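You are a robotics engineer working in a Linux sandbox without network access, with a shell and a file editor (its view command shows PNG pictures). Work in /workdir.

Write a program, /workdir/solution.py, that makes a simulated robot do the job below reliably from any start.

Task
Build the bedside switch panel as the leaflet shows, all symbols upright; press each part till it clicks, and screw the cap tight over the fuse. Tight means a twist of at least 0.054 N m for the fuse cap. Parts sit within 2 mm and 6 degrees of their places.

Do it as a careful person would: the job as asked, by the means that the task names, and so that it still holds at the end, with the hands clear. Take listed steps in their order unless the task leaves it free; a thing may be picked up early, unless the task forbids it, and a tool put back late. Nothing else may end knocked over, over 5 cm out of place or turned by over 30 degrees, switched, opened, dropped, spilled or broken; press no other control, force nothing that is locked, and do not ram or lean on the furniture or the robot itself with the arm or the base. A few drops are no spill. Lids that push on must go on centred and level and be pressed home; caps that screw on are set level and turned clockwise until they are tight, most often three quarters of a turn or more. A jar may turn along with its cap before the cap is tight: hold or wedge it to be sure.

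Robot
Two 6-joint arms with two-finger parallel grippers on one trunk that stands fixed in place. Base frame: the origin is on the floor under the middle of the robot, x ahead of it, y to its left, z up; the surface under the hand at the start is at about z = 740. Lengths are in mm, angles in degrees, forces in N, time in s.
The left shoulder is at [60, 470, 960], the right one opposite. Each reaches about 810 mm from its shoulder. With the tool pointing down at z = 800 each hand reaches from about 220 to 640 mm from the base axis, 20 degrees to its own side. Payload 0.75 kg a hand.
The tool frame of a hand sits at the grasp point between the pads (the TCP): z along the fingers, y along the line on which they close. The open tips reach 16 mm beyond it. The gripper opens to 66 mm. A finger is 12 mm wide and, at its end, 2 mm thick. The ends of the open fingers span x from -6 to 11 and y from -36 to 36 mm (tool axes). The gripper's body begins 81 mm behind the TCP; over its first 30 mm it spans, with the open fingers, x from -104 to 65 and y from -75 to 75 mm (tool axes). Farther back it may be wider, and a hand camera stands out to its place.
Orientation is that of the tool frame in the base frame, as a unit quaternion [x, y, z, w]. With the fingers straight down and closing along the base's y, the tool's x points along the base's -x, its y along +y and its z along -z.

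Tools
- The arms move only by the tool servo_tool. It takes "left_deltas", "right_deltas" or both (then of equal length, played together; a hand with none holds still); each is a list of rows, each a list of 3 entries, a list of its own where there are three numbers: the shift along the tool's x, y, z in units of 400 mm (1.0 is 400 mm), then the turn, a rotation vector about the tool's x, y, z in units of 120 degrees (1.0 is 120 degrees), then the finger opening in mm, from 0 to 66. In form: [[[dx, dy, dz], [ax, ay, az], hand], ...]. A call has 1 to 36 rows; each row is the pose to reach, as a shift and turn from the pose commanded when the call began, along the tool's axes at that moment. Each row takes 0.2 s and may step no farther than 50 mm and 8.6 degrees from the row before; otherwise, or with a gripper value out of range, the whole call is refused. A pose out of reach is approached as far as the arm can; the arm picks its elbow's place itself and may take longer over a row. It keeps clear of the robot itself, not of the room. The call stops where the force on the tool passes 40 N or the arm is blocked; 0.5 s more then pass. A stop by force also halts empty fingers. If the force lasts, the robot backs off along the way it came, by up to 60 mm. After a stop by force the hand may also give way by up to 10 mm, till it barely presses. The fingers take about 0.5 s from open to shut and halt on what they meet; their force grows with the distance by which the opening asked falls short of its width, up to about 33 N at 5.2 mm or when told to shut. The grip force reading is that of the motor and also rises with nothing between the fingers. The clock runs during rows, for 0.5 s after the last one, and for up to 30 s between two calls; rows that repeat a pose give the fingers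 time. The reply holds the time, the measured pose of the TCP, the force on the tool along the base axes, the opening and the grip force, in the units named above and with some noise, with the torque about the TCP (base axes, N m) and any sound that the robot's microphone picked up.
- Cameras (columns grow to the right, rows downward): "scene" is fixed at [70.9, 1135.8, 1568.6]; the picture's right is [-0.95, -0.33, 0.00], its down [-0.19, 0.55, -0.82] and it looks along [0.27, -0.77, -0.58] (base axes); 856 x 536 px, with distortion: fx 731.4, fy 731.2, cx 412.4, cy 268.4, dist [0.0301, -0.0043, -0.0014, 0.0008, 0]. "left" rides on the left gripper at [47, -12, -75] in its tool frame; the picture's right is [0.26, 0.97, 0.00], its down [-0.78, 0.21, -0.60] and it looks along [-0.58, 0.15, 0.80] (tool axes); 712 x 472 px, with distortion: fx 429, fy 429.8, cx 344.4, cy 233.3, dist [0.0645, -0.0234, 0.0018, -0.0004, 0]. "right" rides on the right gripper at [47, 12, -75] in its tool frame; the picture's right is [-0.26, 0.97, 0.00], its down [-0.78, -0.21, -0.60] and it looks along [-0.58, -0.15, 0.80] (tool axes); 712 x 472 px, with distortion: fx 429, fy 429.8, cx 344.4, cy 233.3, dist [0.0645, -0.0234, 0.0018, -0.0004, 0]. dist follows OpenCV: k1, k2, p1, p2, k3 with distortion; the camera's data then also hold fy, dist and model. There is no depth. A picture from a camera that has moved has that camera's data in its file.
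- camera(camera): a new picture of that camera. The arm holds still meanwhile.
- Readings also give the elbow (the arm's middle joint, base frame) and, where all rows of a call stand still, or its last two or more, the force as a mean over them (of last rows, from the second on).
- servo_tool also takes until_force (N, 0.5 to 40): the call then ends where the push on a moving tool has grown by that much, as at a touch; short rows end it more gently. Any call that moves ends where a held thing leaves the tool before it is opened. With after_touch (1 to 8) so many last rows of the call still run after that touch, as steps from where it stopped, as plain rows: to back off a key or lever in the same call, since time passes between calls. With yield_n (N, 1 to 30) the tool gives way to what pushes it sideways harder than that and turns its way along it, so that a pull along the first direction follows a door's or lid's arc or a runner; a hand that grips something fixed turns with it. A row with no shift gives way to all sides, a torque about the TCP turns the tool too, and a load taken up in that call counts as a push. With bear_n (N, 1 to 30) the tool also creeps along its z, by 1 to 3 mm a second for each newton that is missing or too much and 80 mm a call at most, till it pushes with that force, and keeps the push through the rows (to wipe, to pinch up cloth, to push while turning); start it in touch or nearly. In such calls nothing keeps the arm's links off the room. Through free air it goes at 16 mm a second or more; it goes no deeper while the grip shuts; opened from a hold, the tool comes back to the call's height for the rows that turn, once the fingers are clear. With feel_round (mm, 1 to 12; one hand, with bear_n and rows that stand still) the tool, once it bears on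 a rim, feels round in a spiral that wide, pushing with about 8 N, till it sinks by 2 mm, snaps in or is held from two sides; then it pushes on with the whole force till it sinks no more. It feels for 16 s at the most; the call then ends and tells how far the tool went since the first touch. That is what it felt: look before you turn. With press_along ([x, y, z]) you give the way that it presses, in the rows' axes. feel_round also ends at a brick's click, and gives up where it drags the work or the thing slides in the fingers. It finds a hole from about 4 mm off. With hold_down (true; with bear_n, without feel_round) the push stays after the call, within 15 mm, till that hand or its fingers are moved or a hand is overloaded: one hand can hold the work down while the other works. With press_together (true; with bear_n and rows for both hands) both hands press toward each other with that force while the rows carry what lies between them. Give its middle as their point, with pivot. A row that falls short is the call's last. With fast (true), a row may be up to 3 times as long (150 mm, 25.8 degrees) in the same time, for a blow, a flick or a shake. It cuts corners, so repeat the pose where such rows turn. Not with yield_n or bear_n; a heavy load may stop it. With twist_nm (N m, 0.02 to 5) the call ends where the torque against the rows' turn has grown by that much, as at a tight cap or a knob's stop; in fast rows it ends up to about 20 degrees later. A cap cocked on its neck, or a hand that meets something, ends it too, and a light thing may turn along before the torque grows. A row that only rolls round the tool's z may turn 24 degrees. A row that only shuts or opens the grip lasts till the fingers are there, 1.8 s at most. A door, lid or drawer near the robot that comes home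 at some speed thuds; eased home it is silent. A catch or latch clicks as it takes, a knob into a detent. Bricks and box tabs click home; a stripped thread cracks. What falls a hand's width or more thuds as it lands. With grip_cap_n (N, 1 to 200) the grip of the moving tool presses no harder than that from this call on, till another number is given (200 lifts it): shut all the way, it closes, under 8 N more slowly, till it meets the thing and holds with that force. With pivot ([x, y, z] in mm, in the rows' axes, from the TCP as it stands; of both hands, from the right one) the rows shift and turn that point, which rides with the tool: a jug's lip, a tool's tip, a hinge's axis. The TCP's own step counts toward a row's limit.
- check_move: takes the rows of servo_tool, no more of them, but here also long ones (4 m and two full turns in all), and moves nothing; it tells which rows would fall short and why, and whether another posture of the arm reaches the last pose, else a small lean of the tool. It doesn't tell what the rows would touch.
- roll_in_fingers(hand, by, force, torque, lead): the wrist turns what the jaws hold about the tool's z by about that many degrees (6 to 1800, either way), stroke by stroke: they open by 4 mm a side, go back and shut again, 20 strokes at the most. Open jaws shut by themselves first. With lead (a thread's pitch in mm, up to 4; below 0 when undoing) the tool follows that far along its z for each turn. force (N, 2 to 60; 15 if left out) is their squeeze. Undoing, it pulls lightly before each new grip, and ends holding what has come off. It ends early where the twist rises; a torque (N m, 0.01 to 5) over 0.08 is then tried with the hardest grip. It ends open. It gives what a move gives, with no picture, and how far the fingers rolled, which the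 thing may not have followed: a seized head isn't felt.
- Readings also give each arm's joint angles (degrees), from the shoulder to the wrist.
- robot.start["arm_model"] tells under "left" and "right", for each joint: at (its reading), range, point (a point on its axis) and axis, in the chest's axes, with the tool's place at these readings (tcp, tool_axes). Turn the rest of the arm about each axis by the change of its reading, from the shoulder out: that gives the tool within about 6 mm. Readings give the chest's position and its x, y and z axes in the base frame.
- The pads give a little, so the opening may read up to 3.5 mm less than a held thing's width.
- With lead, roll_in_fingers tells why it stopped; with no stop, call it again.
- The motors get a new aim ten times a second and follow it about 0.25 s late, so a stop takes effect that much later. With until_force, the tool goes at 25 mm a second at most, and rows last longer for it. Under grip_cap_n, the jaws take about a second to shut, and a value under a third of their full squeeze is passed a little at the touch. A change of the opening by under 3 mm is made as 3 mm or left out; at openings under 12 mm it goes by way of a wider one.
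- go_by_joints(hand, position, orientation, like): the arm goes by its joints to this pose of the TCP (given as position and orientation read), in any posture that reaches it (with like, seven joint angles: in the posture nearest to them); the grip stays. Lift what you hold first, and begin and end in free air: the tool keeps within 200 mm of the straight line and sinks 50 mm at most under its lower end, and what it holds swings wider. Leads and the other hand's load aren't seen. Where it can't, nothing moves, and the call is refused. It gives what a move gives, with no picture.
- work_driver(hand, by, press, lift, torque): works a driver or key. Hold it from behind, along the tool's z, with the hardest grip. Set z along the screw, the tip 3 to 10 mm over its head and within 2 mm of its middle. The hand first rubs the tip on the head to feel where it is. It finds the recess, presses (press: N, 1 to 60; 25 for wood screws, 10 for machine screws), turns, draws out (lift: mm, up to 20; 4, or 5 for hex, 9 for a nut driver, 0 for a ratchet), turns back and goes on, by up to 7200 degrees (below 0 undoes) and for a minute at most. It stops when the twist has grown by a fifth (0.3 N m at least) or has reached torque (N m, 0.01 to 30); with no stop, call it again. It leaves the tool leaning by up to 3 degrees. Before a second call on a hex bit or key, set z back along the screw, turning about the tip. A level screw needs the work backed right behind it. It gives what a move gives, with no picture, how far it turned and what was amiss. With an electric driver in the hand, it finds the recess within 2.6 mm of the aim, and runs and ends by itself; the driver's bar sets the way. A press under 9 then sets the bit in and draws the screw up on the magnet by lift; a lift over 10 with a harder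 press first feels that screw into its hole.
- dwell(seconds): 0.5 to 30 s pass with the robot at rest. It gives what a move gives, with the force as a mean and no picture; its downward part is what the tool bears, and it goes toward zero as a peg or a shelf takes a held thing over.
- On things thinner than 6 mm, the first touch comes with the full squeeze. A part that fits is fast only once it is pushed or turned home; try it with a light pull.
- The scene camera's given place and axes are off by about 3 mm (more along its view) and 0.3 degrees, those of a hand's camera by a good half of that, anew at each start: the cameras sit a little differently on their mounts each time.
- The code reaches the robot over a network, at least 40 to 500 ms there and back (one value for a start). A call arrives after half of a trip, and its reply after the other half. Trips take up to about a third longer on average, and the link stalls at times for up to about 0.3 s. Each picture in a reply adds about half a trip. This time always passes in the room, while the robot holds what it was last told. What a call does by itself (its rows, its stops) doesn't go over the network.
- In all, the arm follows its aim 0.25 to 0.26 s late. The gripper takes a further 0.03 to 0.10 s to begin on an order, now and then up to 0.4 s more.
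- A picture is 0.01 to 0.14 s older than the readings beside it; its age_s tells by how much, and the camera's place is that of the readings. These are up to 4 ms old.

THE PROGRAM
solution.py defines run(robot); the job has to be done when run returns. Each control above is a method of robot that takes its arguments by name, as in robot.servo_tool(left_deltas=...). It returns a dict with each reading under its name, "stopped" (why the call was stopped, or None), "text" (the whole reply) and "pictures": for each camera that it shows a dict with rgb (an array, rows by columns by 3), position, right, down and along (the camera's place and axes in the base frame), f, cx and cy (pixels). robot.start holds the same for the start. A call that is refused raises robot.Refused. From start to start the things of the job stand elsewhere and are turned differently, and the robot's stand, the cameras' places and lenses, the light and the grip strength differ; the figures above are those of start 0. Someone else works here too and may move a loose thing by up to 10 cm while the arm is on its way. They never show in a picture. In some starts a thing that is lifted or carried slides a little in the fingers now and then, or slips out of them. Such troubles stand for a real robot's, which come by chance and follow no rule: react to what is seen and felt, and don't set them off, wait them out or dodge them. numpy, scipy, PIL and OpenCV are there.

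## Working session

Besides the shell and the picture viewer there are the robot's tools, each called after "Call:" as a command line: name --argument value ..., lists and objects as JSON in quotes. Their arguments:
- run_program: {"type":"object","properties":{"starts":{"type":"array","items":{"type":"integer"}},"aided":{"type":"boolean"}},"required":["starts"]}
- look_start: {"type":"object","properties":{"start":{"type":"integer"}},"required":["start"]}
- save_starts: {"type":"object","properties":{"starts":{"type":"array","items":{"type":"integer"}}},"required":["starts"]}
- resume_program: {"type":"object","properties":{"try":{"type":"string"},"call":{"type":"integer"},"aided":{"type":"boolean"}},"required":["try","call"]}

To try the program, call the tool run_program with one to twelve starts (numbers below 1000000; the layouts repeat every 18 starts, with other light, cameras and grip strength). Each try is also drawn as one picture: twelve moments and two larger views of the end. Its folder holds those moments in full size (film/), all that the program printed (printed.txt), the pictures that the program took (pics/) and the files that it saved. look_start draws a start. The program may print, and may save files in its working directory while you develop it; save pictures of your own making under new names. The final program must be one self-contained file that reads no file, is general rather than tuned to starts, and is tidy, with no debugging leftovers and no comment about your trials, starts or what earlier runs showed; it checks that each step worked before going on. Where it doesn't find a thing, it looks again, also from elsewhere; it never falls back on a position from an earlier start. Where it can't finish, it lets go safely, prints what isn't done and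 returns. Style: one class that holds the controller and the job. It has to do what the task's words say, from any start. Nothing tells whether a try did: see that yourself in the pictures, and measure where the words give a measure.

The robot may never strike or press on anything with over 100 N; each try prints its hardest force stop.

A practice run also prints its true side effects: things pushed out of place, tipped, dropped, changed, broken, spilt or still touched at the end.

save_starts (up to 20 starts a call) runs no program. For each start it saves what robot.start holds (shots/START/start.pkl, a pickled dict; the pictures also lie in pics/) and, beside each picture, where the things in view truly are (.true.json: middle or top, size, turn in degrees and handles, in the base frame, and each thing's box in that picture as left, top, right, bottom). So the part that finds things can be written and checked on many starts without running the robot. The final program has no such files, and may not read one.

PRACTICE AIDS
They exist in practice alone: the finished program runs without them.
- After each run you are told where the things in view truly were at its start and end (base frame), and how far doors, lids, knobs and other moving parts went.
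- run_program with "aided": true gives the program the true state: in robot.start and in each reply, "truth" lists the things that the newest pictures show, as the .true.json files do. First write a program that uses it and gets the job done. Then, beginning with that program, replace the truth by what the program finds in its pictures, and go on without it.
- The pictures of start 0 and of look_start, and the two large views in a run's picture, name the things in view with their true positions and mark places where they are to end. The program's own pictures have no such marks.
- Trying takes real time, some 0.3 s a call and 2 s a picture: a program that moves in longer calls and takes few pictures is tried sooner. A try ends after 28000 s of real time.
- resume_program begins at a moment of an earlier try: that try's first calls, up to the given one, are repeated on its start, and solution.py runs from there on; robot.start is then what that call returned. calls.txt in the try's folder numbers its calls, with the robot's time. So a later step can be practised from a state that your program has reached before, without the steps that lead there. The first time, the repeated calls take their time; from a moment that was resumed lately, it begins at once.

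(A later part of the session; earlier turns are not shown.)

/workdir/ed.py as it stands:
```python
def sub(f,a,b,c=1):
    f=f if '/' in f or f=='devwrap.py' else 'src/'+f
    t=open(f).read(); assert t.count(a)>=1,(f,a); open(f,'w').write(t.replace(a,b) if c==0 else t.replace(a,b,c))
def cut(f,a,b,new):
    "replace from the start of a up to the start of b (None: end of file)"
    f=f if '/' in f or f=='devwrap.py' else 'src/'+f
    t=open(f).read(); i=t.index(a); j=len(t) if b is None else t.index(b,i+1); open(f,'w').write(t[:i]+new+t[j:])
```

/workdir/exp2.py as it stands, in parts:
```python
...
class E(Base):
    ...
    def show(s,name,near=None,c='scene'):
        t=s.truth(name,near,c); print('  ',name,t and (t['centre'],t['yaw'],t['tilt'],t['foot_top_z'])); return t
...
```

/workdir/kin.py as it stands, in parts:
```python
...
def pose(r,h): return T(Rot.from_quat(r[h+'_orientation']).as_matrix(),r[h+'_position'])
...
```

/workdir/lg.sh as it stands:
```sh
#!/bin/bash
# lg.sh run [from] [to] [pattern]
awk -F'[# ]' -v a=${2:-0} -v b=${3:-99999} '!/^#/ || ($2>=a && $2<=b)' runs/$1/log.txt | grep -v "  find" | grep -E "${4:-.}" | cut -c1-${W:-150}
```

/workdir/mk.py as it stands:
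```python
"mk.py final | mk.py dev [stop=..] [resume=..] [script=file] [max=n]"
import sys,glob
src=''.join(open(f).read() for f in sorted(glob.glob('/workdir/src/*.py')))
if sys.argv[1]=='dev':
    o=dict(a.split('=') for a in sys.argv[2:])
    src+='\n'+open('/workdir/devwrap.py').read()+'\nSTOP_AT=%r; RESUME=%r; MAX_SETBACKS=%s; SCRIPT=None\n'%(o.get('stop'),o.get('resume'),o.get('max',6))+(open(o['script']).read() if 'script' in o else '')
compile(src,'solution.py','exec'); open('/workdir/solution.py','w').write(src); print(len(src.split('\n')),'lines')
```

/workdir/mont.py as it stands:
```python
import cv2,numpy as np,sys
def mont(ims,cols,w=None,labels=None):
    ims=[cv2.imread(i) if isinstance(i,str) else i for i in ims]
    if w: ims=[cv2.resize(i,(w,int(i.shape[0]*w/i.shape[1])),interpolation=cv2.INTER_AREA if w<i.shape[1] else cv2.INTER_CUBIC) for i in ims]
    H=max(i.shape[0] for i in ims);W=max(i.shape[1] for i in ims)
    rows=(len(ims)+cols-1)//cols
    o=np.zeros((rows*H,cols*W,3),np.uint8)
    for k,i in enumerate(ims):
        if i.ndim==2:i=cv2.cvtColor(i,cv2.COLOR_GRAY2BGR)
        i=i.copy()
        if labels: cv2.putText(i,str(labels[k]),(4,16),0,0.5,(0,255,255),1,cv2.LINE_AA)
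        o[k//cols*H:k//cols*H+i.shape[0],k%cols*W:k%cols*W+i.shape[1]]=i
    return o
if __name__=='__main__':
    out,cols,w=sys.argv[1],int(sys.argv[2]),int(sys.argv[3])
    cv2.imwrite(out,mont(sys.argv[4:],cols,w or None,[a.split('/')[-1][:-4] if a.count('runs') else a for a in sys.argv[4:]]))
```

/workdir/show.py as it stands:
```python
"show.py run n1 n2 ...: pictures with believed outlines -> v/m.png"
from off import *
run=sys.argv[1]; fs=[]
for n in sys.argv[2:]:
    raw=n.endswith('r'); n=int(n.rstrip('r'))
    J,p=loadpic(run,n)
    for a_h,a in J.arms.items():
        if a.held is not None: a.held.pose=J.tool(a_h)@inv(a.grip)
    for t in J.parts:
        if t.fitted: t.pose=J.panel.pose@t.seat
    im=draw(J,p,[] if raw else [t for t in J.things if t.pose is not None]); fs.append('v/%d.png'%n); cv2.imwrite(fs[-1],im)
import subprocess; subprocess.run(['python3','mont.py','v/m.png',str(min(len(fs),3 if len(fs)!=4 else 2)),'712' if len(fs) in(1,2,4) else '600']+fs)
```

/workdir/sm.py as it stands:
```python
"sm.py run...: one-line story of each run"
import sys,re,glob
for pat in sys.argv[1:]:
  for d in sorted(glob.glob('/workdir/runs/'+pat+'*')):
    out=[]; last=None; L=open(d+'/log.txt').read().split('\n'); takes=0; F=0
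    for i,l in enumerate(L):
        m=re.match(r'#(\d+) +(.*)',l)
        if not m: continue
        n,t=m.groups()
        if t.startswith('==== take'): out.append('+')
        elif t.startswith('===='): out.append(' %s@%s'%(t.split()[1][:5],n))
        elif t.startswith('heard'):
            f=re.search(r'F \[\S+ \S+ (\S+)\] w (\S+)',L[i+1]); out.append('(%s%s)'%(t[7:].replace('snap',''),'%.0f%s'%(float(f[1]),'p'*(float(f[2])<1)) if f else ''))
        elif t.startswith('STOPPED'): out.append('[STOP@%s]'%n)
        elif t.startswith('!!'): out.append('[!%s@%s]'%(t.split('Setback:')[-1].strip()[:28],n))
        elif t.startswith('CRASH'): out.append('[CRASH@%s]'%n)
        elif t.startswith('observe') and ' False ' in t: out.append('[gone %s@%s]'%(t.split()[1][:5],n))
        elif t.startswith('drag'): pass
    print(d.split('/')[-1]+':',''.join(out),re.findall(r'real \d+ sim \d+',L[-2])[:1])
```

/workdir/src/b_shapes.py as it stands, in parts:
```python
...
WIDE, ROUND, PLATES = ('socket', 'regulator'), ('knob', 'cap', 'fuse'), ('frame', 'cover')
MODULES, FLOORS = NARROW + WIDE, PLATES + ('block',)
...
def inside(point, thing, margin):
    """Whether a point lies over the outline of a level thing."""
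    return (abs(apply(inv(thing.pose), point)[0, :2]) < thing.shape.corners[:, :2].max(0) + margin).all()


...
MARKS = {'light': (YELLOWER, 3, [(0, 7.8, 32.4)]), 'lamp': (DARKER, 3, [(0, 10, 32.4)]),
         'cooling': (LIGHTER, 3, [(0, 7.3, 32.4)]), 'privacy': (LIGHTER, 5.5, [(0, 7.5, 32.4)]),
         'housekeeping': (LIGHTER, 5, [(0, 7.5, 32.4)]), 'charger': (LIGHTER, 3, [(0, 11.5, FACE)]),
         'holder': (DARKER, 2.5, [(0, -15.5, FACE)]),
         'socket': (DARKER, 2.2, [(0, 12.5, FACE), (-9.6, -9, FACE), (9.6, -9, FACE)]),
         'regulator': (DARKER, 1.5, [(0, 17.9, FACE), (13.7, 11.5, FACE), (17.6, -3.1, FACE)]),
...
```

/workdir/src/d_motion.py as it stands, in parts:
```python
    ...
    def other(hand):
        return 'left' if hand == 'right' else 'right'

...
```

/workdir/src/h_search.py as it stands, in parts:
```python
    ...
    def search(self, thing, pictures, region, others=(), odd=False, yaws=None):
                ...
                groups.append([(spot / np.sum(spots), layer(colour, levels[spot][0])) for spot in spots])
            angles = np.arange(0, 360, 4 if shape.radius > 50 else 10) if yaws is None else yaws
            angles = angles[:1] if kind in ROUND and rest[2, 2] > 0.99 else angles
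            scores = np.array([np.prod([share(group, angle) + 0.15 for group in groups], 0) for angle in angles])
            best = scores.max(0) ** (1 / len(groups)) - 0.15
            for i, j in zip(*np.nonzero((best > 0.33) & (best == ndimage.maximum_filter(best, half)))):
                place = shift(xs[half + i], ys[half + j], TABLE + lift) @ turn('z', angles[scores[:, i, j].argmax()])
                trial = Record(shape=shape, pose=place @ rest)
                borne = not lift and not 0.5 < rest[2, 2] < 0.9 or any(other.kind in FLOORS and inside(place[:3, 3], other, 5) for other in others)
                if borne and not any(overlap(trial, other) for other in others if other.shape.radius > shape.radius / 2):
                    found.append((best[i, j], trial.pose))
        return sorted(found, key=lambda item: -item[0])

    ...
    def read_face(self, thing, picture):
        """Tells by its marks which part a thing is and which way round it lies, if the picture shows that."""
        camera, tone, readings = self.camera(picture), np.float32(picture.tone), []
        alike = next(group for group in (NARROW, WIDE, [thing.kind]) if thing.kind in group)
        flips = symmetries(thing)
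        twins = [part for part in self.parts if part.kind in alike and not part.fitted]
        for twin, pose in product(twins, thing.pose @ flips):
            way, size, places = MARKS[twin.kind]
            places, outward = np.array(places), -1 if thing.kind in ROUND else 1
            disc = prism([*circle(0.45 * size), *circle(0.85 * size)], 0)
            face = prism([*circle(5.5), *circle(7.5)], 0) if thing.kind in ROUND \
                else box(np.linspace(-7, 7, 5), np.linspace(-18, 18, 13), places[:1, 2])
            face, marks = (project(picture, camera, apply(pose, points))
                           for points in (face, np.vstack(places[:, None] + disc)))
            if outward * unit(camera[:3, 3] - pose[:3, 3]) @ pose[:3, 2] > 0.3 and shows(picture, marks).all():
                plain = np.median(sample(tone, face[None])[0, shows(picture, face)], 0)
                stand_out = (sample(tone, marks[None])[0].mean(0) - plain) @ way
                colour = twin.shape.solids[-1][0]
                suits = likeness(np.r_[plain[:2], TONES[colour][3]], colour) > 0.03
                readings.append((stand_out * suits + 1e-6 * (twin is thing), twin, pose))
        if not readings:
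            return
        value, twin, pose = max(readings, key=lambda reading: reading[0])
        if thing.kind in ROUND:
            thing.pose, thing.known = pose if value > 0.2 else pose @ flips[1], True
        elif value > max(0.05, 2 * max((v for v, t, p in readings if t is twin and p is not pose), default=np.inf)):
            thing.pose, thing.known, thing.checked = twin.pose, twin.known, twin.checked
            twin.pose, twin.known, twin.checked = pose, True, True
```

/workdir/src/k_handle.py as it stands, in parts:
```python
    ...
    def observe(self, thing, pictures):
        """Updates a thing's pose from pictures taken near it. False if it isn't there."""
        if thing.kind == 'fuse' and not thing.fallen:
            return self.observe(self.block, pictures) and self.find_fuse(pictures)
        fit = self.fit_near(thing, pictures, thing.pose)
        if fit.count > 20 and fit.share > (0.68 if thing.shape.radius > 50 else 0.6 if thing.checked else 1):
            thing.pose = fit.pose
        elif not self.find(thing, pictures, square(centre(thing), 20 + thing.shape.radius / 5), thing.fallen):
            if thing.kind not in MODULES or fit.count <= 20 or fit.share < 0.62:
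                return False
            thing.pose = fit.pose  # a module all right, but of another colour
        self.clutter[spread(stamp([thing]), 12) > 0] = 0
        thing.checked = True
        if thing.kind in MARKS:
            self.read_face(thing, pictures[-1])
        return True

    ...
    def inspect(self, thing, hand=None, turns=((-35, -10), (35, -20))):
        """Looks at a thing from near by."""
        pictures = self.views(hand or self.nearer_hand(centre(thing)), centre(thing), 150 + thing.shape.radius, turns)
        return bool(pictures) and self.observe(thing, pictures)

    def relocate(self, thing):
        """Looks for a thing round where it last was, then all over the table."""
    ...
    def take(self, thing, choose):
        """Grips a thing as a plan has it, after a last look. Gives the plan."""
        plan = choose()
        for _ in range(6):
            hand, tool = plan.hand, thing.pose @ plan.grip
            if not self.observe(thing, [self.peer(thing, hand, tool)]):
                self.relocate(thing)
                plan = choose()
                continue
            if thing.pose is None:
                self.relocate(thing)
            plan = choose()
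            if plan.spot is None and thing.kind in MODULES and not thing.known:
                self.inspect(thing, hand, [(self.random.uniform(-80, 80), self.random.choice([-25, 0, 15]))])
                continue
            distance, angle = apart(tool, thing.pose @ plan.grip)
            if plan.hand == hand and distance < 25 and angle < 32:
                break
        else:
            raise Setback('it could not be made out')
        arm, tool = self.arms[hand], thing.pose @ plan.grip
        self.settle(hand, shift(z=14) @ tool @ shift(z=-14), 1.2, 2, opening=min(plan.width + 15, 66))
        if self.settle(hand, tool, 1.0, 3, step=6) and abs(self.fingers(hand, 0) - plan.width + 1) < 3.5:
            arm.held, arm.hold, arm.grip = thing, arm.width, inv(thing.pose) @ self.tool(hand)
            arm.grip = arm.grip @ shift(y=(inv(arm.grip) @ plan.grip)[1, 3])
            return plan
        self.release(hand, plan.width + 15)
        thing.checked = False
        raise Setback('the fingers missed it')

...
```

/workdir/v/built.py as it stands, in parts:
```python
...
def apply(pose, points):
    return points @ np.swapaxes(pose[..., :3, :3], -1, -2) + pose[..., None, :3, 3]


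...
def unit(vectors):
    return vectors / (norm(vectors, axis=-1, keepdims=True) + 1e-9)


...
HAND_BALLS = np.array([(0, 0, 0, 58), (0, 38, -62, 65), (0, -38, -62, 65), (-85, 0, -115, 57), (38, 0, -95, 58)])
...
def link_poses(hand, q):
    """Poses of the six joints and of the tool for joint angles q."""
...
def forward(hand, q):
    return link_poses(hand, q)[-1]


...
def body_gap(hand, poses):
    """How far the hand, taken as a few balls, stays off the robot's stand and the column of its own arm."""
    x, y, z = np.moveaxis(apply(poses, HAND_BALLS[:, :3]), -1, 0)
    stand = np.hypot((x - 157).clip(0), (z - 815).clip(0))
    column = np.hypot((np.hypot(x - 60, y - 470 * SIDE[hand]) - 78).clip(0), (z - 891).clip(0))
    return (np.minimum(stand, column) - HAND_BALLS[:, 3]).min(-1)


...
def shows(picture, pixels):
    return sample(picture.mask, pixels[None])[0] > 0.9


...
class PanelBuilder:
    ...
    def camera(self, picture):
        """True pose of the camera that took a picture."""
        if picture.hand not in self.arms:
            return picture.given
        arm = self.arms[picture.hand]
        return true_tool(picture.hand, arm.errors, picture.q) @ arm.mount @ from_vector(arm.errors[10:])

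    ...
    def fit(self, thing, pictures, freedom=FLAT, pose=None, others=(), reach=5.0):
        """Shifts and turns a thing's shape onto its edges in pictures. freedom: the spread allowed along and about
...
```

```bash
cd /workdir && python3 - <<'E'
from ed import *
sub('h_search.py',"""                borne = not lift and not 0.5 < rest[2, 2] < 0.9 or any(other.kind in FLOORS and inside(place[:3, 3], other, 5) for other in others)
""","""                borne = not (lift or 0.5 < rest[2, 2] < 0.9) \\
                    or any(other.kind in FLOORS and inside(place[:3, 3], other, 8) for other in others)
""")
sub('h_search.py','''"""Tells by its marks which part a thing is and which way round it lies, if the picture shows that."""''',
 '''"""Tells by its marks which part a thing is and which way round it lies. False if they don't show."""''')
sub('h_search.py',"""            if outward * unit(camera[:3, 3] - pose[:3, 3]) @ pose[:3, 2] > 0.3 and shows(picture, marks).all():
""","""            if outward * unit(camera[:3, 3] - pose[:3, 3]) @ pose[:3, 2] > 0.4 and shows(picture, marks).all():
""")
sub('h_search.py',"""        if not readings:
            return
""","""        if not readings:
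            return False
""")
sub('h_search.py',"""            twin.pose, twin.known, twin.checked = pose, True, True
""","""            twin.pose, twin.known, twin.checked = pose, True, True
        else:
            return False
        return True
""")
sub('k_handle.py',"""        if fit.count > 20 and fit.share > (0.68 if thing.shape.radius > 50 else 0.6 if thing.checked else 1):
""","""        enough = 0.68 if thing.shape.radius > 50 else 1 if not thing.checked else 0.52 if thing.kind in ROUND else 0.6
        if fit.count > 20 and fit.share > enough:
""")
sub('k_handle.py',"""        if thing.kind in MARKS:
            self.read_face(thing, pictures[-1])
""","""        for picture in reversed(pictures):
            if thing.kind not in MARKS or self.read_face(thing, picture):
                break
""")
sub('k_handle.py',"""            if plan.spot is None and thing.kind in MODULES and not thing.known:
                self.inspect(thing, hand, [(self.random.uniform(-80, 80), self.random.choice([-25, 0, 15]))])
                continue
""","""            if thing.kind in MARKS and not thing.known and (plan.spot is None or thing.kind in ROUND):
                self.inspect(thing, hand, [(angle + self.random.uniform(-15, 15), 15) for angle in (-60, 0, 60)])
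                if thing.pose is None:
                    self.relocate(thing)
                plan = choose()
                continue
""")
E
python3 mk.py dev max=10
```

```text
1813 lines
```

Call:
run_program --starts '[4,6,7,14]' --aided true

```text
start 4: the program ran to its end; ended at 2164 s after 1098 calls; force stops 2, the hardest at 45 N; side effects: none; picture: runs/046_start4/film.png
truly, at the start (base frame, mm): switch panel base middle [552.0, -8.0, 766.0], turned -83.0 degrees; fuse middle [360.0, -325.0, 756.0], turned -91.0 degrees; grid frame middle [516.0, 228.0, 745.0], turned 92.0 degrees; light switch middle [453.0, 381.0, 751.0], turned -86.0 degrees; light switch middle [375.0, -160.0, 751.0], turned 180.0 degrees; lamp switch middle [397.0, 65.0, 751.0], turned 23.0 degrees; cooling switch middle [385.0, 354.0, 751.0], turned 74.0 degrees; fan regulator middle [286.0, -204.0, 761.0], turned -154.0 degrees; socket module middle [355.0, 229.0, 755.0], turned -84.0 degrees; charger module middle [392.0, -15.0, 751.0], turned 68.0 degrees; privacy switch middle [295.0, 68.0, 751.0], turned 107.0 degrees; housekeeping switch middle [367.0, -85.0, 751.0], turned 25.0 degrees; fuse holder middle [292.0, 346.0, 751.0], turned -155.0 degrees; fuse cap middle [325.0, -377.0, 748.0], turned 178.0 degrees; cover plate middle [536.0, -247.0, 745.0], turned 92.0 degrees; regulator knob middle [384.0, -229.0, 747.0], turned -178.0 degrees
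truly, at the end (base frame, mm): switch panel base middle [343.0, -25.0, 766.0], turned -94.0 degrees; light switch middle [381.0, 7.0, 795.0], turned -94.0 degrees; light switch middle [382.0, 29.0, 795.0], turned -93.0 degrees; lamp switch middle [379.0, -16.0, 795.0], turned -93.0 degrees; cooling switch middle [378.0, -38.0, 795.0], turned -93.0 degrees; fan regulator middle [375.0, -72.0, 798.0], turned -94.0 degrees; socket module middle [311.0, 23.0, 793.0], turned -94.0 degrees; charger module middle [309.0, -11.0, 793.0], turned -93.0 degrees; privacy switch middle [308.0, -34.0, 795.0], turned -93.0 degrees; housekeeping switch middle [306.0, -56.0, 795.0], turned -94.0 degrees; fuse holder middle [305.0, -78.0, 795.0], turned -94.0 degrees; fuse cap middle [305.0, -78.0, 818.0], turned -114.0 degrees; cover plate middle [343.0, -25.0, 799.0], turned 86.0 degrees; regulator knob middle [375.0, -72.0, 816.0], turned -166.0 degrees; vane middle [568.0, -538.0, 778.0], turned -90.0 degrees; vane middle [488.0, -538.0, 778.0], turned -90.0 degrees
base the fingers missed it
base there is no way to take it
holder there is no way to take it
cap there is no way to take it
cap it could not be made out
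cap it could not be made out
cap it could not be made out
cap it could not be made out
knob it does not click
knob it is nowhere to be seen
knob it is nowhere to be seen
stopped

start 6: the program ran to its end; ended at 2370 s after 1455 calls; force stops 0; side effects: none; picture: runs/046_start6/film.png
truly, at the start (base frame, mm): switch panel base middle [547.0, -44.0, 766.0], turned -86.0 degrees; fuse middle [370.0, -336.0, 756.0], turned -104.0 degrees; grid frame middle [535.0, 213.0, 745.0], turned -132.0 degrees; light switch middle [383.0, -14.0, 751.0], turned 136.0 degrees; light switch middle [382.0, -421.0, 751.0], turned -79.0 degrees; lamp switch middle [322.0, 127.0, 751.0], turned 27.0 degrees; cooling switch middle [314.0, 328.0, 751.0], turned -120.0 degrees; fan regulator middle [536.0, -239.0, 761.0], turned 13.0 degrees; socket module middle [342.0, 215.0, 755.0], turned -120.0 degrees; charger module middle [417.0, -191.0, 751.0], turned -22.0 degrees; privacy switch middle [370.0, 62.0, 751.0], turned 102.0 degrees; housekeeping switch middle [298.0, 7.0, 751.0], turned 117.0 degrees; fuse holder middle [343.0, -90.0, 751.0], turned 153.0 degrees; fuse cap middle [331.0, -206.0, 749.0], turned 50.0 degrees; cover plate middle [544.0, -383.0, 745.0], turned 7.0 degrees; regulator knob middle [492.0, -348.0, 751.0], turned -22.0 degrees
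truly, at the end (base frame, mm): switch panel base middle [338.0, -16.0, 766.0], turned -84.0 degrees; fuse middle [370.0, -336.0, 756.0], turned -104.0 degrees; grid frame middle [338.0, -16.0, 793.0], turned -83.0 degrees; light switch middle [367.0, 44.0, 795.0], turned -83.0 degrees; light switch middle [369.0, 22.0, 795.0], turned -84.0 degrees; lamp switch middle [372.0, -1.0, 795.0], turned -83.0 degrees; cooling switch middle [374.0, -23.0, 795.0], turned -83.0 degrees; fan regulator middle [378.0, -57.0, 798.0], turned -83.0 degrees; socket module middle [298.0, 25.0, 793.0], turned -83.0 degrees; charger module middle [302.0, -9.0, 793.0], turned -83.0 degrees; privacy switch middle [305.0, -31.0, 795.0], turned -84.0 degrees; housekeeping switch middle [307.0, -53.0, 795.0], turned -84.0 degrees; fuse holder middle [310.0, -76.0, 795.0], turned -83.0 degrees; fuse cap middle [331.0, -206.0, 749.0], turned 50.0 degrees; cover plate middle [543.0, -372.0, 745.0], turned 4.0 degrees; regulator knob middle [492.0, -329.0, 751.0], turned -11.0 degrees
truly, parts that move: breakfast box left front ear turns from 90 (shut) to 0 (open) degrees: -0 at the start, -0 to -0 on the way, -0 at the end
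cooling there is no way to take it
cover it is nowhere to be seen
cover it is nowhere to be seen
cover it is nowhere to be seen
cover it is nowhere to be seen
cover it is nowhere to be seen
cover it is nowhere to be seen
cover the fingers missed it
Not fitted: cover, fuse, cap, knob

start 7: the program ran to its end; ended at 1412 s after 915 calls; force stops 1, the hardest at 43 N; side effects: none; picture: runs/046_start7/film.png
truly, at the start (base frame, mm): switch panel base middle [600.0, -77.0, 766.0], turned -88.0 degrees; fuse middle [418.0, -411.0, 756.0], turned -72.0 degrees; grid frame middle [566.0, 184.0, 745.0], turned 130.0 degrees; light switch middle [317.0, 103.0, 751.0], turned 95.0 degrees; light switch middle [348.0, -322.0, 751.0], turned -111.0 degrees; lamp switch middle [390.0, 104.0, 751.0], turned 98.0 degrees; cooling switch middle [332.0, 31.0, 751.0], turned 0.0 degrees; fan regulator middle [329.0, -209.0, 761.0], turned 126.0 degrees; socket module middle [323.0, -36.0, 755.0], turned -92.0 degrees; charger module middle [437.0, -164.0, 751.0], turned 83.0 degrees; privacy switch middle [407.0, -24.0, 751.0], turned 106.0 degrees; housekeeping switch middle [421.0, -98.0, 751.0], turned 121.0 degrees; fuse holder middle [389.0, 181.0, 751.0], turned -41.0 degrees; fuse cap middle [558.0, -222.0, 748.0], turned -115.0 degrees; cover plate middle [606.0, -339.0, 745.0], turned -117.0 degrees; regulator knob middle [542.0, -332.0, 757.0], turned -112.0 degrees
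truly, at the end (base frame, mm): switch panel base middle [369.0, -48.0, 766.0], turned -84.0 degrees; fuse middle [359.0, -146.0, 807.0], turned 129.0 degrees; grid frame middle [369.0, -48.0, 793.0], turned -84.0 degrees; cooling switch middle [405.0, -55.0, 795.0], turned -84.0 degrees; fan regulator middle [409.0, -89.0, 798.0], turned -84.0 degrees; housekeeping switch middle [338.0, -85.0, 795.0], turned -84.0 degrees; fuse holder middle [340.0, -107.0, 795.0], turned -84.0 degrees; fuse cap middle [340.0, -107.0, 818.0], turned 43.0 degrees; cover plate middle [369.0, -48.0, 799.0], turned -84.0 degrees; breakfast box left front ear middle [362.0, 508.0, 741.0], turned to -0.0 degrees (shut 90.0, open 0.0); vane middle [377.0, -638.0, 778.0], turned -90.0 degrees; fuse block middle [376.0, -424.0, 745.0], turned -71.0 degrees; breakfast box left side middle [362.0, 620.0, 741.0], turned to 0.0 degrees (shut 90.0, open 0.0); vane middle [377.0, -682.0, 778.0], turned -90.0 degrees; vane middle [457.0, -638.0, 778.0], turned -90.0 degrees; pickle pot middle [425.0, 367.0, 759.0], turned -89.0 degrees
truly, parts that move: breakfast box left front ear turns from 90 (shut) to 0 (open) degrees: -0 at the start, -0 to -0 on the way, -0 at the end; breakfast box left side turns from 90 (shut) to 0 (open) degrees: 0 at the start, 0 to 0 on the way, 0 at the end
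frame the fingers missed it
The panel is built.

start 14: the program ran to its end; ended at 280 s after 157 calls; force stops 0; side effects: none; picture: runs/046_start14/film.png
truly, at the start (base frame, mm): switch panel base middle [610.0, -205.0, 766.0], turned -97.0 degrees; fuse middle [449.0, -564.0, 756.0], turned -115.0 degrees; grid frame middle [583.0, 40.0, 745.0], turned -83.0 degrees; light switch middle [337.0, 29.0, 751.0], turned 136.0 degrees; light switch middle [407.0, -370.0, 751.0], turned 140.0 degrees; lamp switch middle [390.0, -219.0, 751.0], turned 6.0 degrees; cooling switch middle [525.0, 193.0, 751.0], turned -68.0 degrees; fan regulator middle [357.0, -296.0, 761.0], turned -12.0 degrees; socket module middle [439.0, 194.0, 756.0], turned -153.0 degrees; charger module middle [433.0, -5.0, 751.0], turned 67.0 degrees; privacy switch middle [445.0, 70.0, 751.0], turned -123.0 degrees; housekeeping switch middle [308.0, -422.0, 751.0], turned 41.0 degrees; fuse holder middle [340.0, 132.0, 751.0], turned -75.0 degrees; fuse cap middle [621.0, -379.0, 759.0], turned -176.0 degrees; cover plate middle [614.0, -454.0, 745.0], turned -95.0 degrees; regulator knob middle [471.0, -342.0, 747.0], turned 63.0 degrees
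truly, at the end (base frame, mm): switch panel base middle [610.0, -205.0, 766.0], turned -97.0 degrees; fuse middle [449.0, -564.0, 756.0], turned -115.0 degrees; grid frame middle [583.0, 40.0, 745.0], turned -83.0 degrees; light switch middle [407.0, -370.0, 751.0], turned 140.0 degrees; lamp switch middle [390.0, -219.0, 751.0], turned 6.0 degrees; cooling switch middle [525.0, 193.0, 751.0], turned -68.0 degrees; fan regulator middle [357.0, -296.0, 761.0], turned -12.0 degrees; socket module middle [439.0, 194.0, 756.0], turned -153.0 degrees; housekeeping switch middle [308.0, -422.0, 751.0], turned 41.0 degrees; fuse holder middle [340.0, 132.0, 751.0], turned -75.0 degrees; fuse cap middle [621.0, -379.0, 759.0], turned -176.0 degrees; cover plate middle [614.0, -454.0, 745.0], turned -95.0 degrees; breakfast box left side middle [362.0, 520.0, 741.0], turned to 0.0 degrees (shut 90.0, open 0.0); fuse block middle [409.0, -546.0, 745.0], turned -115.0 degrees; breakfast box left front ear middle [362.0, 408.0, 741.0], turned to -0.0 degrees (shut 90.0, open 0.0); breakfast box left back ear middle [362.0, 632.0, 741.0], turned to 0.0 degrees (shut 90.0, open 0.0)
truly, parts that move: breakfast box left front ear turns from 90 (shut) to 0 (open) degrees: -0 at the start, -0 to -0 on the way, -0 at the end; breakfast box left side turns from 90 (shut) to 0 (open) degrees: 0 at the start, 0 to 0 on the way, 0 at the end; breakfast box front wall turns from 90 (shut) to 0 (open) degrees: -0 at the start, -0 to -0 on the way, -0 at the end; breakfast box left back ear turns from 90 (shut) to 0 (open) degrees: 0 at the start, 0 to 0 on the way, 0 at the end
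base there is no way to take it
base the fingers missed it
base the fingers missed it
base the fingers missed it
base the fingers missed it
base the fingers missed it
base the fingers missed it
Not fitted: frame, light, light, lamp, cooling, regulator, socket, charger, privacy, housekeeping, holder, cover, fuse, cap, knob
```

```bash
cd /workdir && python3 sm.py 046; W=170 ./lg.sh 046_start14 59 160 'plan|observe|SETB|berth|drag' | head -50
```

```text
046_start14:  surve@0 base@57[gone light@62][!there is no way to take it@111]+[!the fingers missed it@125]+[!the fingers missed it@131]+[!the fingers missed it@137]+[!the fingers missed it@143]+[!the fingers missed it@149]+[!the fingers missed it@155] clear@155 end@157 end@157 ['real 369 sim 280']
046_start4:  surve@0 base@59++[!the fingers missed it@93]++[!there is no way to take it@109]+++ frame@177 inser@183(26) light@194+ inser@214() light@231++ inser@261(29) lamp@278+ inser@298(22) cooli@313++ inser@344(27) regul@361 inser@369(24) socke@386 inser@392(28p) charg@417 inser@424(21) priva@440++ inser@469(25) house@484+ inser@504(28) holde@519[!there is no way to take it@519]+++ inser@555(26p) cover@581 inser@590(25p) fuse@612 inser@618 cap@628[!there is no way to take it@628]+[!it could not be made out@658]+[!it could not be made out@670]+[!it could not be made out@682]+[!it could not be made out@694]+++ inser@724 turn@731 knob@862 inser@867(36p)(pop)[STOP@924][STOP@936][!it does not click@938]+[gone knob@940][!it is nowhere to be seen@1022][!it is nowhere to be seen@1098] end@1098 end@1098 ['real 2321 sim 2163']
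046_start6:  surve@0 base@59+++++ frame@166 inser@174(25) light@187+ inser@206(20) light@222+ inser@243(28) lamp@261++ inser@294(28) cooli@311[!there is no way to take it@311]+++ inser@349(36p) regul@375 inser@383(26) socke@399 inser@407(26) charg@424++ inser@461(24) priva@478+ inser@500(21) house@517 inser@524(26) holde@539+ inser@560(20) cover@573[gone knob@575][gone knob@585][gone knob@627][gone knob@669][!it is nowhere to be seen@669][gone knob@711]+[gone knob@755][gone knob@765][gone knob@807][gone knob@849][!it is nowhere to be seen@849][gone knob@891][gone knob@933][!it is nowhere to be seen@933]+[gone knob@977][gone knob@987][gone knob@1029][gone knob@1073][gone knob@1085][gone knob@1097][gone knob@1107][gone knob@1149][gone knob@1191][!it is nowhere to be seen@1191][gone knob@1233][gone knob@1275][!it is nowhere to be seen@1275][gone knob@1317][gone knob@1359][!it is nowhere to be seen@1359][gone knob@1401]+[!the fingers missed it@1453] clear@1453 end@1455 end@1455 ['real 2359 sim 2370']
046_start7:  surve@0 base@59+++++ frame@152[!the fingers missed it@162]++ inser@184(27p) light@202++ inser@238(27) light@253++ inser@286(24) lamp@304++ inser@337(20) cooli@353 inser@360(29p) regul@387 inser@394(23) socke@408 inser@416(33) charg@434+ inser@456(30) priva@474+ inser@494(26) house@508+ inser@527[STOP@551](0p) holde@553++ inser@584(27) cover@601+ inser@621(29p) fuse@642 inser@649 cap@707++ inser@749 turn@758 knob@889 inser@896(30) clear@911 end@915 end@915 ['real 1634 sim 1412']
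#59   observe light True 0.61/137 [270.1 175.1 -0.0] y-179.4 t0.0  moved 413.3 175.8 | true holder d=[-69.9 43.1 6.3] y-75 t86 z739.0
#59   plan light left lean 10 q [58.0 27.0 111.0 -7.0 51.0 153.0] -> [400.0 115.0 0.0] y20.0 t0.0 0.5s
#62   observe light False 0.22/165 [270.1 175.1 -0.0] y-179.4 t0.0  moved 0.0 0.0 | true holder d=[-69.9 43.1 6.3] y-75 t86 z739.0
#109   observe light True 0.58/311 [409.6 -214.7 9.5] y6.3 t86.0  moved 2.0 0.7 | true lamp d=[2.4 2.4 -0.3] y6 t86 z739.0
#109   plan light right lean 40 q [53.0 28.0 132.0 -110.0 27.0 -36.0] -> [325.0 -230.0 0.0] y120.0 t0.0 0.5s
#111   observe light True 0.62/142 [530.5 179.2 9.5] y-67.8 t86.0  moved 412.0 74.1 | true socket d=[84.9 1.3 -5.3] y-153 t0 z740.0
#111 !! SETBACK <run_path>.Setback: there is no way to take it
#118   observe light True 0.64/507 [394.4 -356.7 9.5] y140.0 t86.0  moved 552.9 152.2 | true light d=[0.6 2.2 -0.3] y140 t86 z739.0
#118   plan light right lean 45 q [1.0 47.0 91.0 24.0 80.0 -157.0] -> [400.0 -380.0 0.0] y-60.0 t0.0 0.7s
#118   drag right [-34.1 -72.0 53.2] -> [392.9 -48.2 0.0] y-99.3 t0.0
#118   plan lamp right lean 40 q [54.0 28.0 132.0 -109.0 27.0 -36.0] -> [325.0 -230.0 0.0] y120.0 t0.0 0.5s
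#121   observe lamp True 0.59/133 [408.6 -212.5 9.5] y6.4 t86.0 known moved 0.5 0.3 | true lamp d=[1.4 4.6 -0.3] y6 t86 z739.0
#121   plan lamp right lean 40 q [53.0 28.0 132.0 -110.0 27.0 -36.0] -> [325.0 -230.0 0.0] y120.0 t0.0 0.4s
#125 !! SETBACK <run_path>.Setback: the fingers missed it
#125   drag right [-34.1 -72.0 53.2] -> [392.9 -48.2 0.0] y-99.3 t0.0
#125   plan lamp right lean 40 q [53.0 28.0 132.0 -110.0 27.0 -36.0] -> [325.0 -230.0 0.0] y120.0 t0.0 0.6s
#127   observe lamp True 0.59/137 [409.0 -212.7 9.5] y6.0 t86.0 known moved 0.5 0.4 | true lamp d=[1.8 4.5 -0.3] y6 t86 z739.0
#127   plan lamp right lean 40 q [54.0 28.0 132.0 -109.0 27.0 -36.0] -> [325.0 -230.0 0.0] y120.0 t0.0 0.4s
#131 !! SETBACK <run_path>.Setback: the fingers missed it
#131   drag right [-34.1 -72.0 53.2] -> [392.9 -48.2 0.0] y-99.3 t0.0
#131   plan lamp right lean 40 q [54.0 28.0 132.0 -109.0 27.0 -36.0] -> [325.0 -230.0 0.0] y120.0 t0.0 0.5s
#133   observe lamp True 0.61/139 [408.8 -213.1 9.5] y6.1 t86.0 known moved 0.4 0.0 | true lamp d=[1.6 4.1 -0.3] y6 t86 z739.0
#133   plan lamp right lean 40 q [53.0 28.0 132.0 -109.0 27.0 -36.0] -> [325.0 -230.0 0.0] y120.0 t0.0 0.5s
#137 !! SETBACK <run_path>.Setback: the fingers missed it
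#137   drag right [-34.1 -72.0 53.2] -> [392.9 -48.2 0.0] y-99.3 t0.0
#137   plan lamp right lean 40 q [53.0 28.0 132.0 -109.0 27.0 -36.0] -> [325.0 -230.0 0.0] y120.0 t0.0 0.5s
#139   observe lamp True 0.61/141 [409.0 -213.2 9.5] y5.9 t86.0 known moved 0.2 0.1 | true lamp d=[1.8 4.0 -0.3] y6 t86 z739.0
#139   plan lamp right lean 40 q [54.0 28.0 132.0 -109.0 27.0 -36.0] -> [325.0 -230.0 0.0] y120.0 t0.0 0.7s
#143 !! SETBACK <run_path>.Setback: the fingers missed it
#143   drag right [-34.1 -72.0 53.2] -> [392.9 -48.2 0.0] y-99.3 t0.0
#143   plan lamp right lean 40 q [54.0 28.0 132.0 -109.0 27.0 -36.0] -> [325.0 -230.0 0.0] y120.0 t0.0 0.5s
#145   observe lamp True 0.63/144 [408.7 -212.9 9.5] y5.9 t86.0 known moved 0.4 0.0 | true lamp d=[1.5 4.3 -0.3] y6 t86 z739.0
#145   plan lamp right lean 40 q [54.0 28.0 132.0 -109.0 27.0 -36.0] -> [325.0 -230.0 0.0] y120.0 t0.0 0.5s
#149 !! SETBACK <run_path>.Setback: the fingers missed it
#149   drag right [-34.1 -72.0 53.2] -> [392.9 -48.2 0.0] y-99.3 t0.0
#149   plan lamp right lean 40 q [54.0 28.0 132.0 -109.0 27.0 -36.0] -> [325.0 -230.0 0.0] y120.0 t0.0 0.5s
#151   observe lamp True 0.59/138 [408.8 -213.3 9.5] y6.1 t86.0 known moved 0.4 0.2 | true lamp d=[1.6 3.9 -0.3] y6 t86 z739.0
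#151   plan lamp right lean 40 q [53.0 28.0 132.0 -109.0 27.0 -36.0] -> [325.0 -230.0 0.0] y120.0 t0.0 0.5s
#155 !! SETBACK <run_path>.Setback: the fingers missed it
```

```bash
cd /workdir && W=260 ./lg.sh 046_start14 121 131 | grep -v plan; grep -h "out of reach" runs/04[56]*/log.txt | cut -c1-220 | head; W=150 ./lg.sh 046_start14 0 59; grep "  find" runs/046_start14/log.txt | head -20
```

```text
#121   observe lamp True 0.59/133 [408.6 -212.5 9.5] y6.4 t86.0 known moved 0.5 0.3 | true lamp d=[1.4 4.6 -0.3] y6 t86 z739.0
#122     right hand out of reach, approached as far as the arm can: row 3 (row 3: the arm would meet the robot's body; short by 19.0 mm and 0.0 degrees)
#123     right hand out of reach, approached as far as the arm can: row 2 (row 2: the arm would meet the robot's body; short by 6.0 mm and 0.0 degrees)
#125 !! SETBACK <run_path>.Setback: the fingers missed it
#125   drag right [-34.1 -72.0 53.2] -> [392.9 -48.2 0.0] y-99.3 t0.0
#125 ==== take lamp real 334 sim 237
#127   observe lamp True 0.59/137 [409.0 -212.7 9.5] y6.0 t86.0 known moved 0.5 0.4 | true lamp d=[1.8 4.5 -0.3] y6 t86 z739.0
#128     right hand out of reach, approached as far as the arm can: row 3 (row 3: the arm would meet the robot's body; short by 18.0 mm and 0.0 degrees)
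#129     right hand out of reach, approached as far as the arm can: row 2 (row 2: the arm would meet the robot's body; short by 6.0 mm and 0.0 degrees)
#131 !! SETBACK <run_path>.Setback: the fingers missed it
#131   drag right [-34.1 -72.0 53.2] -> [392.9 -48.2 0.0] y-99.3 t0.0
#131 ==== take lamp real 341 sim 244
#122     right hand out of reach, approached as far as the arm can: row 3 (row 3: the arm would meet the robot's body; short by 19.0 mm and 0.0 degrees)
#123     right hand out of reach, approached as far as the arm can: row 2 (row 2: the arm would meet the robot's body; short by 6.0 mm and 0.0 degrees)
#128     right hand out of reach, approached as far as the arm can: row 3 (row 3: the arm would meet the robot's body; short by 18.0 mm and 0.0 degrees)
#129     right hand out of reach, approached as far as the arm can: row 2 (row 2: the arm would meet the robot's body; short by 6.0 mm and 0.0 degrees)
#134     right hand out of reach, approached as far as the arm can: row 3 (row 3: the arm would meet the robot's body; short by 17.0 mm and 0.0 degrees)
#135     right hand out of reach, approached as far as the arm can: row 1 (row 1: the arm would meet the robot's body; short by 5.0 mm and 1.0 degrees)
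#140     right hand out of reach, approached as far as the arm can: row 3 (row 3: the arm would meet the robot's body; short by 20.0 mm and 0.0 degrees)
#141     right hand out of reach, approached as far as the arm can: row 1 (row 1: the arm would meet the robot's body; short by 7.0 mm and 1.0 degrees)
#146     right hand out of reach, approached as far as the arm can: row 3 (row 3: the arm would meet the robot's body; short by 19.0 mm and 0.0 degrees)
#147     right hand out of reach, approached as far as the arm can: row 1 (row 1: the arm would meet the robot's body; short by 5.0 mm and 1.0 degrees)
#0 ==== survey real 0 sim 0
#38 calibrate 17 share 0.85 ['[612.2 -201.6 0.0] y-96.6 t0.0', '[584.3 43.1 0.0] y-82.5 t0.0', '[617.2 -450.4 0.0] y84.7 t0.0']
#57 calibrate 30 share 0.94 ['[611.0 -202.3 0.0] y-96.5 t0.0', '[582.8 42.5 0.0] y-82.3 t0.0', '[616.2 -451.4 0.0] y84.7 t0.0']
#57 calibrate 30 share 0.94 ['[610.9 -202.3 0.0] y-96.5 t0.0', '[582.8 42.4 0.0] y-82.3 t0.0', '[616.2 -451.5 0.0] y84.7 t0.0']
#57 ==== base real 206 sim 84
#57 berth [395.0 -45.0 0.0] y-96.5 t0.0
#57   drag right [-34.1 -72.0 53.2] -> [392.9 -48.2 0.0] y-99.3 t0.0
#57   plan light right lean 40 q [53.0 28.0 132.0 -110.0 27.0 -36.0] -> [325.0 -230.0 0.0] y120.0 t0.0 1.2s
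#59   observe light True 0.61/137 [270.1 175.1 -0.0] y-179.4 t0.0  moved 413.3 175.8 | true holder d=[-69.9 43.1 6.3] y-75 t86 z739.0
#59   plan light left lean 10 q [58.0 27.0 111.0 -7.0 51.0 153.0] -> [400.0 115.0 0.0] y20.0 t0.0 0.5s
#57   find block True [410.3 -543.8 -0.0] y-114.6 t0.0
#57   find fuse True [450.2 -562.2 4.0] y-114.6 t0.0
#57   find privacy True [435.8 56.5 9.5] y-122.0 t86.0
#57   find cooling True [394.4 -356.7 9.5] y140.0 t86.0
#57   find housekeeping True [322.0 -408.9 9.5] y40.9 t86.0
#57   find holder True [342.9 115.7 9.5] y-74.6 t86.0
#57   find knob True [471.2 -339.1 -0.0] y-14.2 t0.0
#57   find cap True [623.0 -376.6 10.0] y-3.3 t0.0
#59   find light True [408.9 -212.4 9.5] y6.1 t86.0
#62   find light False [270.1 175.1 -0.0] y-179.4 t0.0
#68   find light False None
#105   find light False None
#109   find light True [409.6 -214.7 9.5] y6.3 t86.0
#118   find light False [530.5 179.2 9.5] y-67.8 t86.0
#121   find lamp True [408.6 -212.5 9.5] y6.4 t86.0
#127   find lamp True [409.0 -212.7 9.5] y6.0 t86.0
#133   find lamp True [408.8 -213.1 9.5] y6.1 t86.0
#139   find lamp True [409.0 -213.2 9.5] y5.9 t86.0
#145   find lamp True [408.7 -212.9 9.5] y5.9 t86.0
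#151   find lamp True [408.8 -213.3 9.5] y6.1 t86.0
```

```bash
cd /workdir && cat s1.py; cat > t.py <<'E'
from off import *
q=np.array([53.,28,132,-110,27,-36])
for l in link_poses('right',q): print(l[:3,3])
T=forward('right',q); print(T); print(apply(T,HAND_BALLS[:,:3])); print(body_gap('right',T))
E
python3 t.py; python3 show.py 046_start14 127 6 10 12 24 26
```

```text
def SCRIPT(J):
    rng=np.random.default_rng(int(J.arms['left'].q[0]*100)); out=[]
    for h in SIDE: J.park(h)
    for n in range(500):
        h=('left','right')[n%2]; a=J.arms[h]
        while True:
            tip=[rng.uniform(200,380),SIDE[h]*rng.uniform(-100,620),rng.uniform(742,880)]
            p=shift(*tip)@turn('z',rng.uniform(0,360))@turn('y',rng.uniform(0,52))@tool_at([0,0,0],rng.uniform(0,360))
            q=inverse(h,p)
            if np.isfinite(q).all() and (q>JOINT_RANGE[0]).all() and (q<JOINT_RANGE[1]).all() and apply(p,np.array([[0,0,-200.]]))[0,0]<260:
                up=shift(z=120)@p; q1=inverse(h,up)
                if np.isfinite(q1).all() and (q1>JOINT_RANGE[0]).all() and (q1<JOINT_RANGE[1]).all(): break
        way=list(forward(h,np.linspace(a.q,q1,6)[1:]))+[shift(z=z)@p for z in (90,60,40,20,0)]
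        st=to_vector(inv(a.aim)@np.array(way))
        try: r=J.robot.check_move(**{h+'_deltas':[[(s[:3]/400).tolist(),(s[3:]/120).tolist(),66] for s in st]})['text']
        except Exception as e: r='EXC '+str(e)
        out.append((h,p,r))
    pickle.dump(out,open('keep.pkl','wb'))
[  60. -470.  960.]
[  60. -470.  960.]
[ 176.64 -315.21 1196.72]
[ 238.39 -233.26  914.81]
[ 238.39 -233.26  914.81]
[ 238.39 -233.26  914.81]
[ 360.65 -212.65  758.13]
[[   0.76    0.23    0.61  360.65]
 [   0.21   -0.97    0.1  -212.65]
 [   0.62    0.05   -0.78  758.13]
 [   0.      0.      0.      1.  ]]
[[ 360.65 -212.65  758.13]
 [ 331.47 -255.97  808.73]
 [ 313.96 -182.12  804.77]
 [ 225.97 -242.58  795.75]
 [ 331.27 -214.38  856.13]]
11.97213306905266Traceback (most recent call last):
  File "/workdir/show.py", line 6, in <module>
    J,p=loadpic(run,n)
        ~~~~~~~^^^^^^^
  File "/workdir/off.py", line 51, in loadpic
    e=pickle.load(open(W+f'runs/{run}/d/{n:04d}.pkl','rb'))
                  ~~~~^^^^^^^^^^^^^^^^^^^^^^^^^^^^^^^^^^^^
FileNotFoundError: [Errno 2] No such file or directory: '/workdir/runs/046_start14/d/0006.pkl'
```

View /workdir/v/m.png

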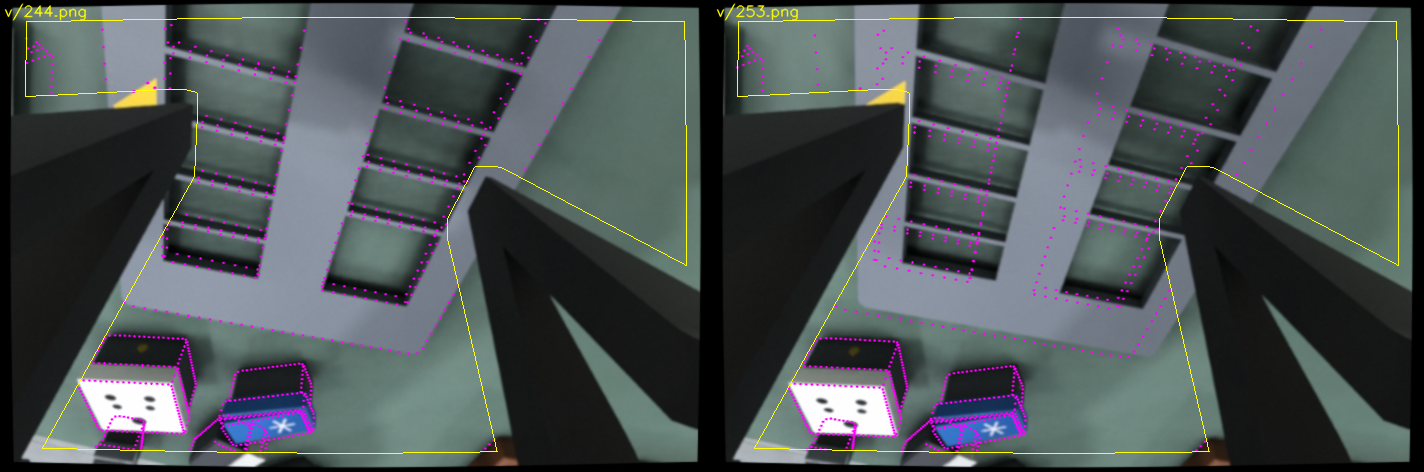

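```bash
cd /workdir && cat an12.py; ls runs/046_start14/d | head -40 | grep png | tr '\n' ' '; python3 show.py 046_start14 8r 10r 23r 127r
```

```text
"offline prepare on a dev run's first pictures"
from off import *
import resource
for run in sys.argv[1:]:
    ns=picnums(run); i=int(run.split('start')[1]); ck=min(int(f.split('_')[-1][:-4]) for f in glob.glob(f'runs/{run}/ck_*.pkl') if not f.endswith('ck_0.pkl'))
    J=loadck(f'{run}/ck_{ck}.pkl'); J.setbacks=0; t0=time.process_time()
    for t in J.things: t.shape=SHAPES[t.kind]
    for t in J.things[1:]:
        if t.kind not in PLATES: t.pose=None; t.known=t.checked=False
    ps=[loadpic(run,n,J,own=False)[1] for n in ns if n<=ck]
    for kind in ('fuse', 'privacy', 'cooling', 'housekeeping', 'holder'): J.find(J.part(kind),ps,AREA)
    for g in LOOK_ALIKES: J.share_out([t for t in J.parts if t.kind in g],ps)
    for k in ('knob','cap'): J.find(J.part(k),ps,AREA)
    for t,p in product(J.parts,ps):
        if t.kind in WIDE and t.pose is not None and not t.known: J.read_face(t,p)
    T=true_things(i); out=[]
    for t in J.parts:
        if t.pose is None: out.append(t.kind+' None'); continue
        x=min(T,key=lambda x:norm(x.t['centre']-centre(t))); d=norm(x.t['centre']-centre(t))
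        if x.kind!=t.kind or d>9: out.append('%s=%s d%.0f'%(t.kind,x.kind,d))
    print(run,out,'cpu %.0f rss %d'%(time.process_time()-t0,resource.getrusage(0).ru_maxrss/1000))
0003.png 0005.png 0007.png 0009.png 0011.png 0013.png 0015.png 0017.png 0019.png 0022.png 0024.png 0026.png 0028.png 0030.png 0032.png 0034.png 0036.png 0038.png 0040.png 0042.png Traceback (most recent call last):
  File "/workdir/show.py", line 6, in <module>
    J,p=loadpic(run,n)
        ~~~~~~~^^^^^^^
  File "/workdir/off.py", line 51, in loadpic
    e=pickle.load(open(W+f'runs/{run}/d/{n:04d}.pkl','rb'))
                  ~~~~^^^^^^^^^^^^^^^^^^^^^^^^^^^^^^^^^^^^
FileNotFoundError: [Errno 2] No such file or directory: '/workdir/runs/046_start14/d/0008.pkl'
```

```bash
cd /workdir && python3 show.py 046_start14 3r 5r 7r 9r 11r 13r && python3 an12.py 046_start14 046_start4 046_start6 046_start7
```

```text
046_start14 ['light=lamp d3', 'lamp=holder d82', 'cooling=light d2'] cpu 47 rss 559
046_start4 [] cpu 46 rss 585
046_start6 ['knob=knob d10'] cpu 45 rss 595
046_start7 ['frame=frame d13', 'light=light d15', 'light=light d13', 'lamp=lamp d13', 'cooling=cooling d14', 'regulator=regulator d15', 'socket=socket d14', 'charger=charger d14', 'privacy=privacy d14', 'housekeeping=housekeeping d14', 'holder=holder d13', 'cover=cover d16', 'fuse=fuse d16', 'cap=cap d14', 'knob=knob d15'] cpu 48 rss 597
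```

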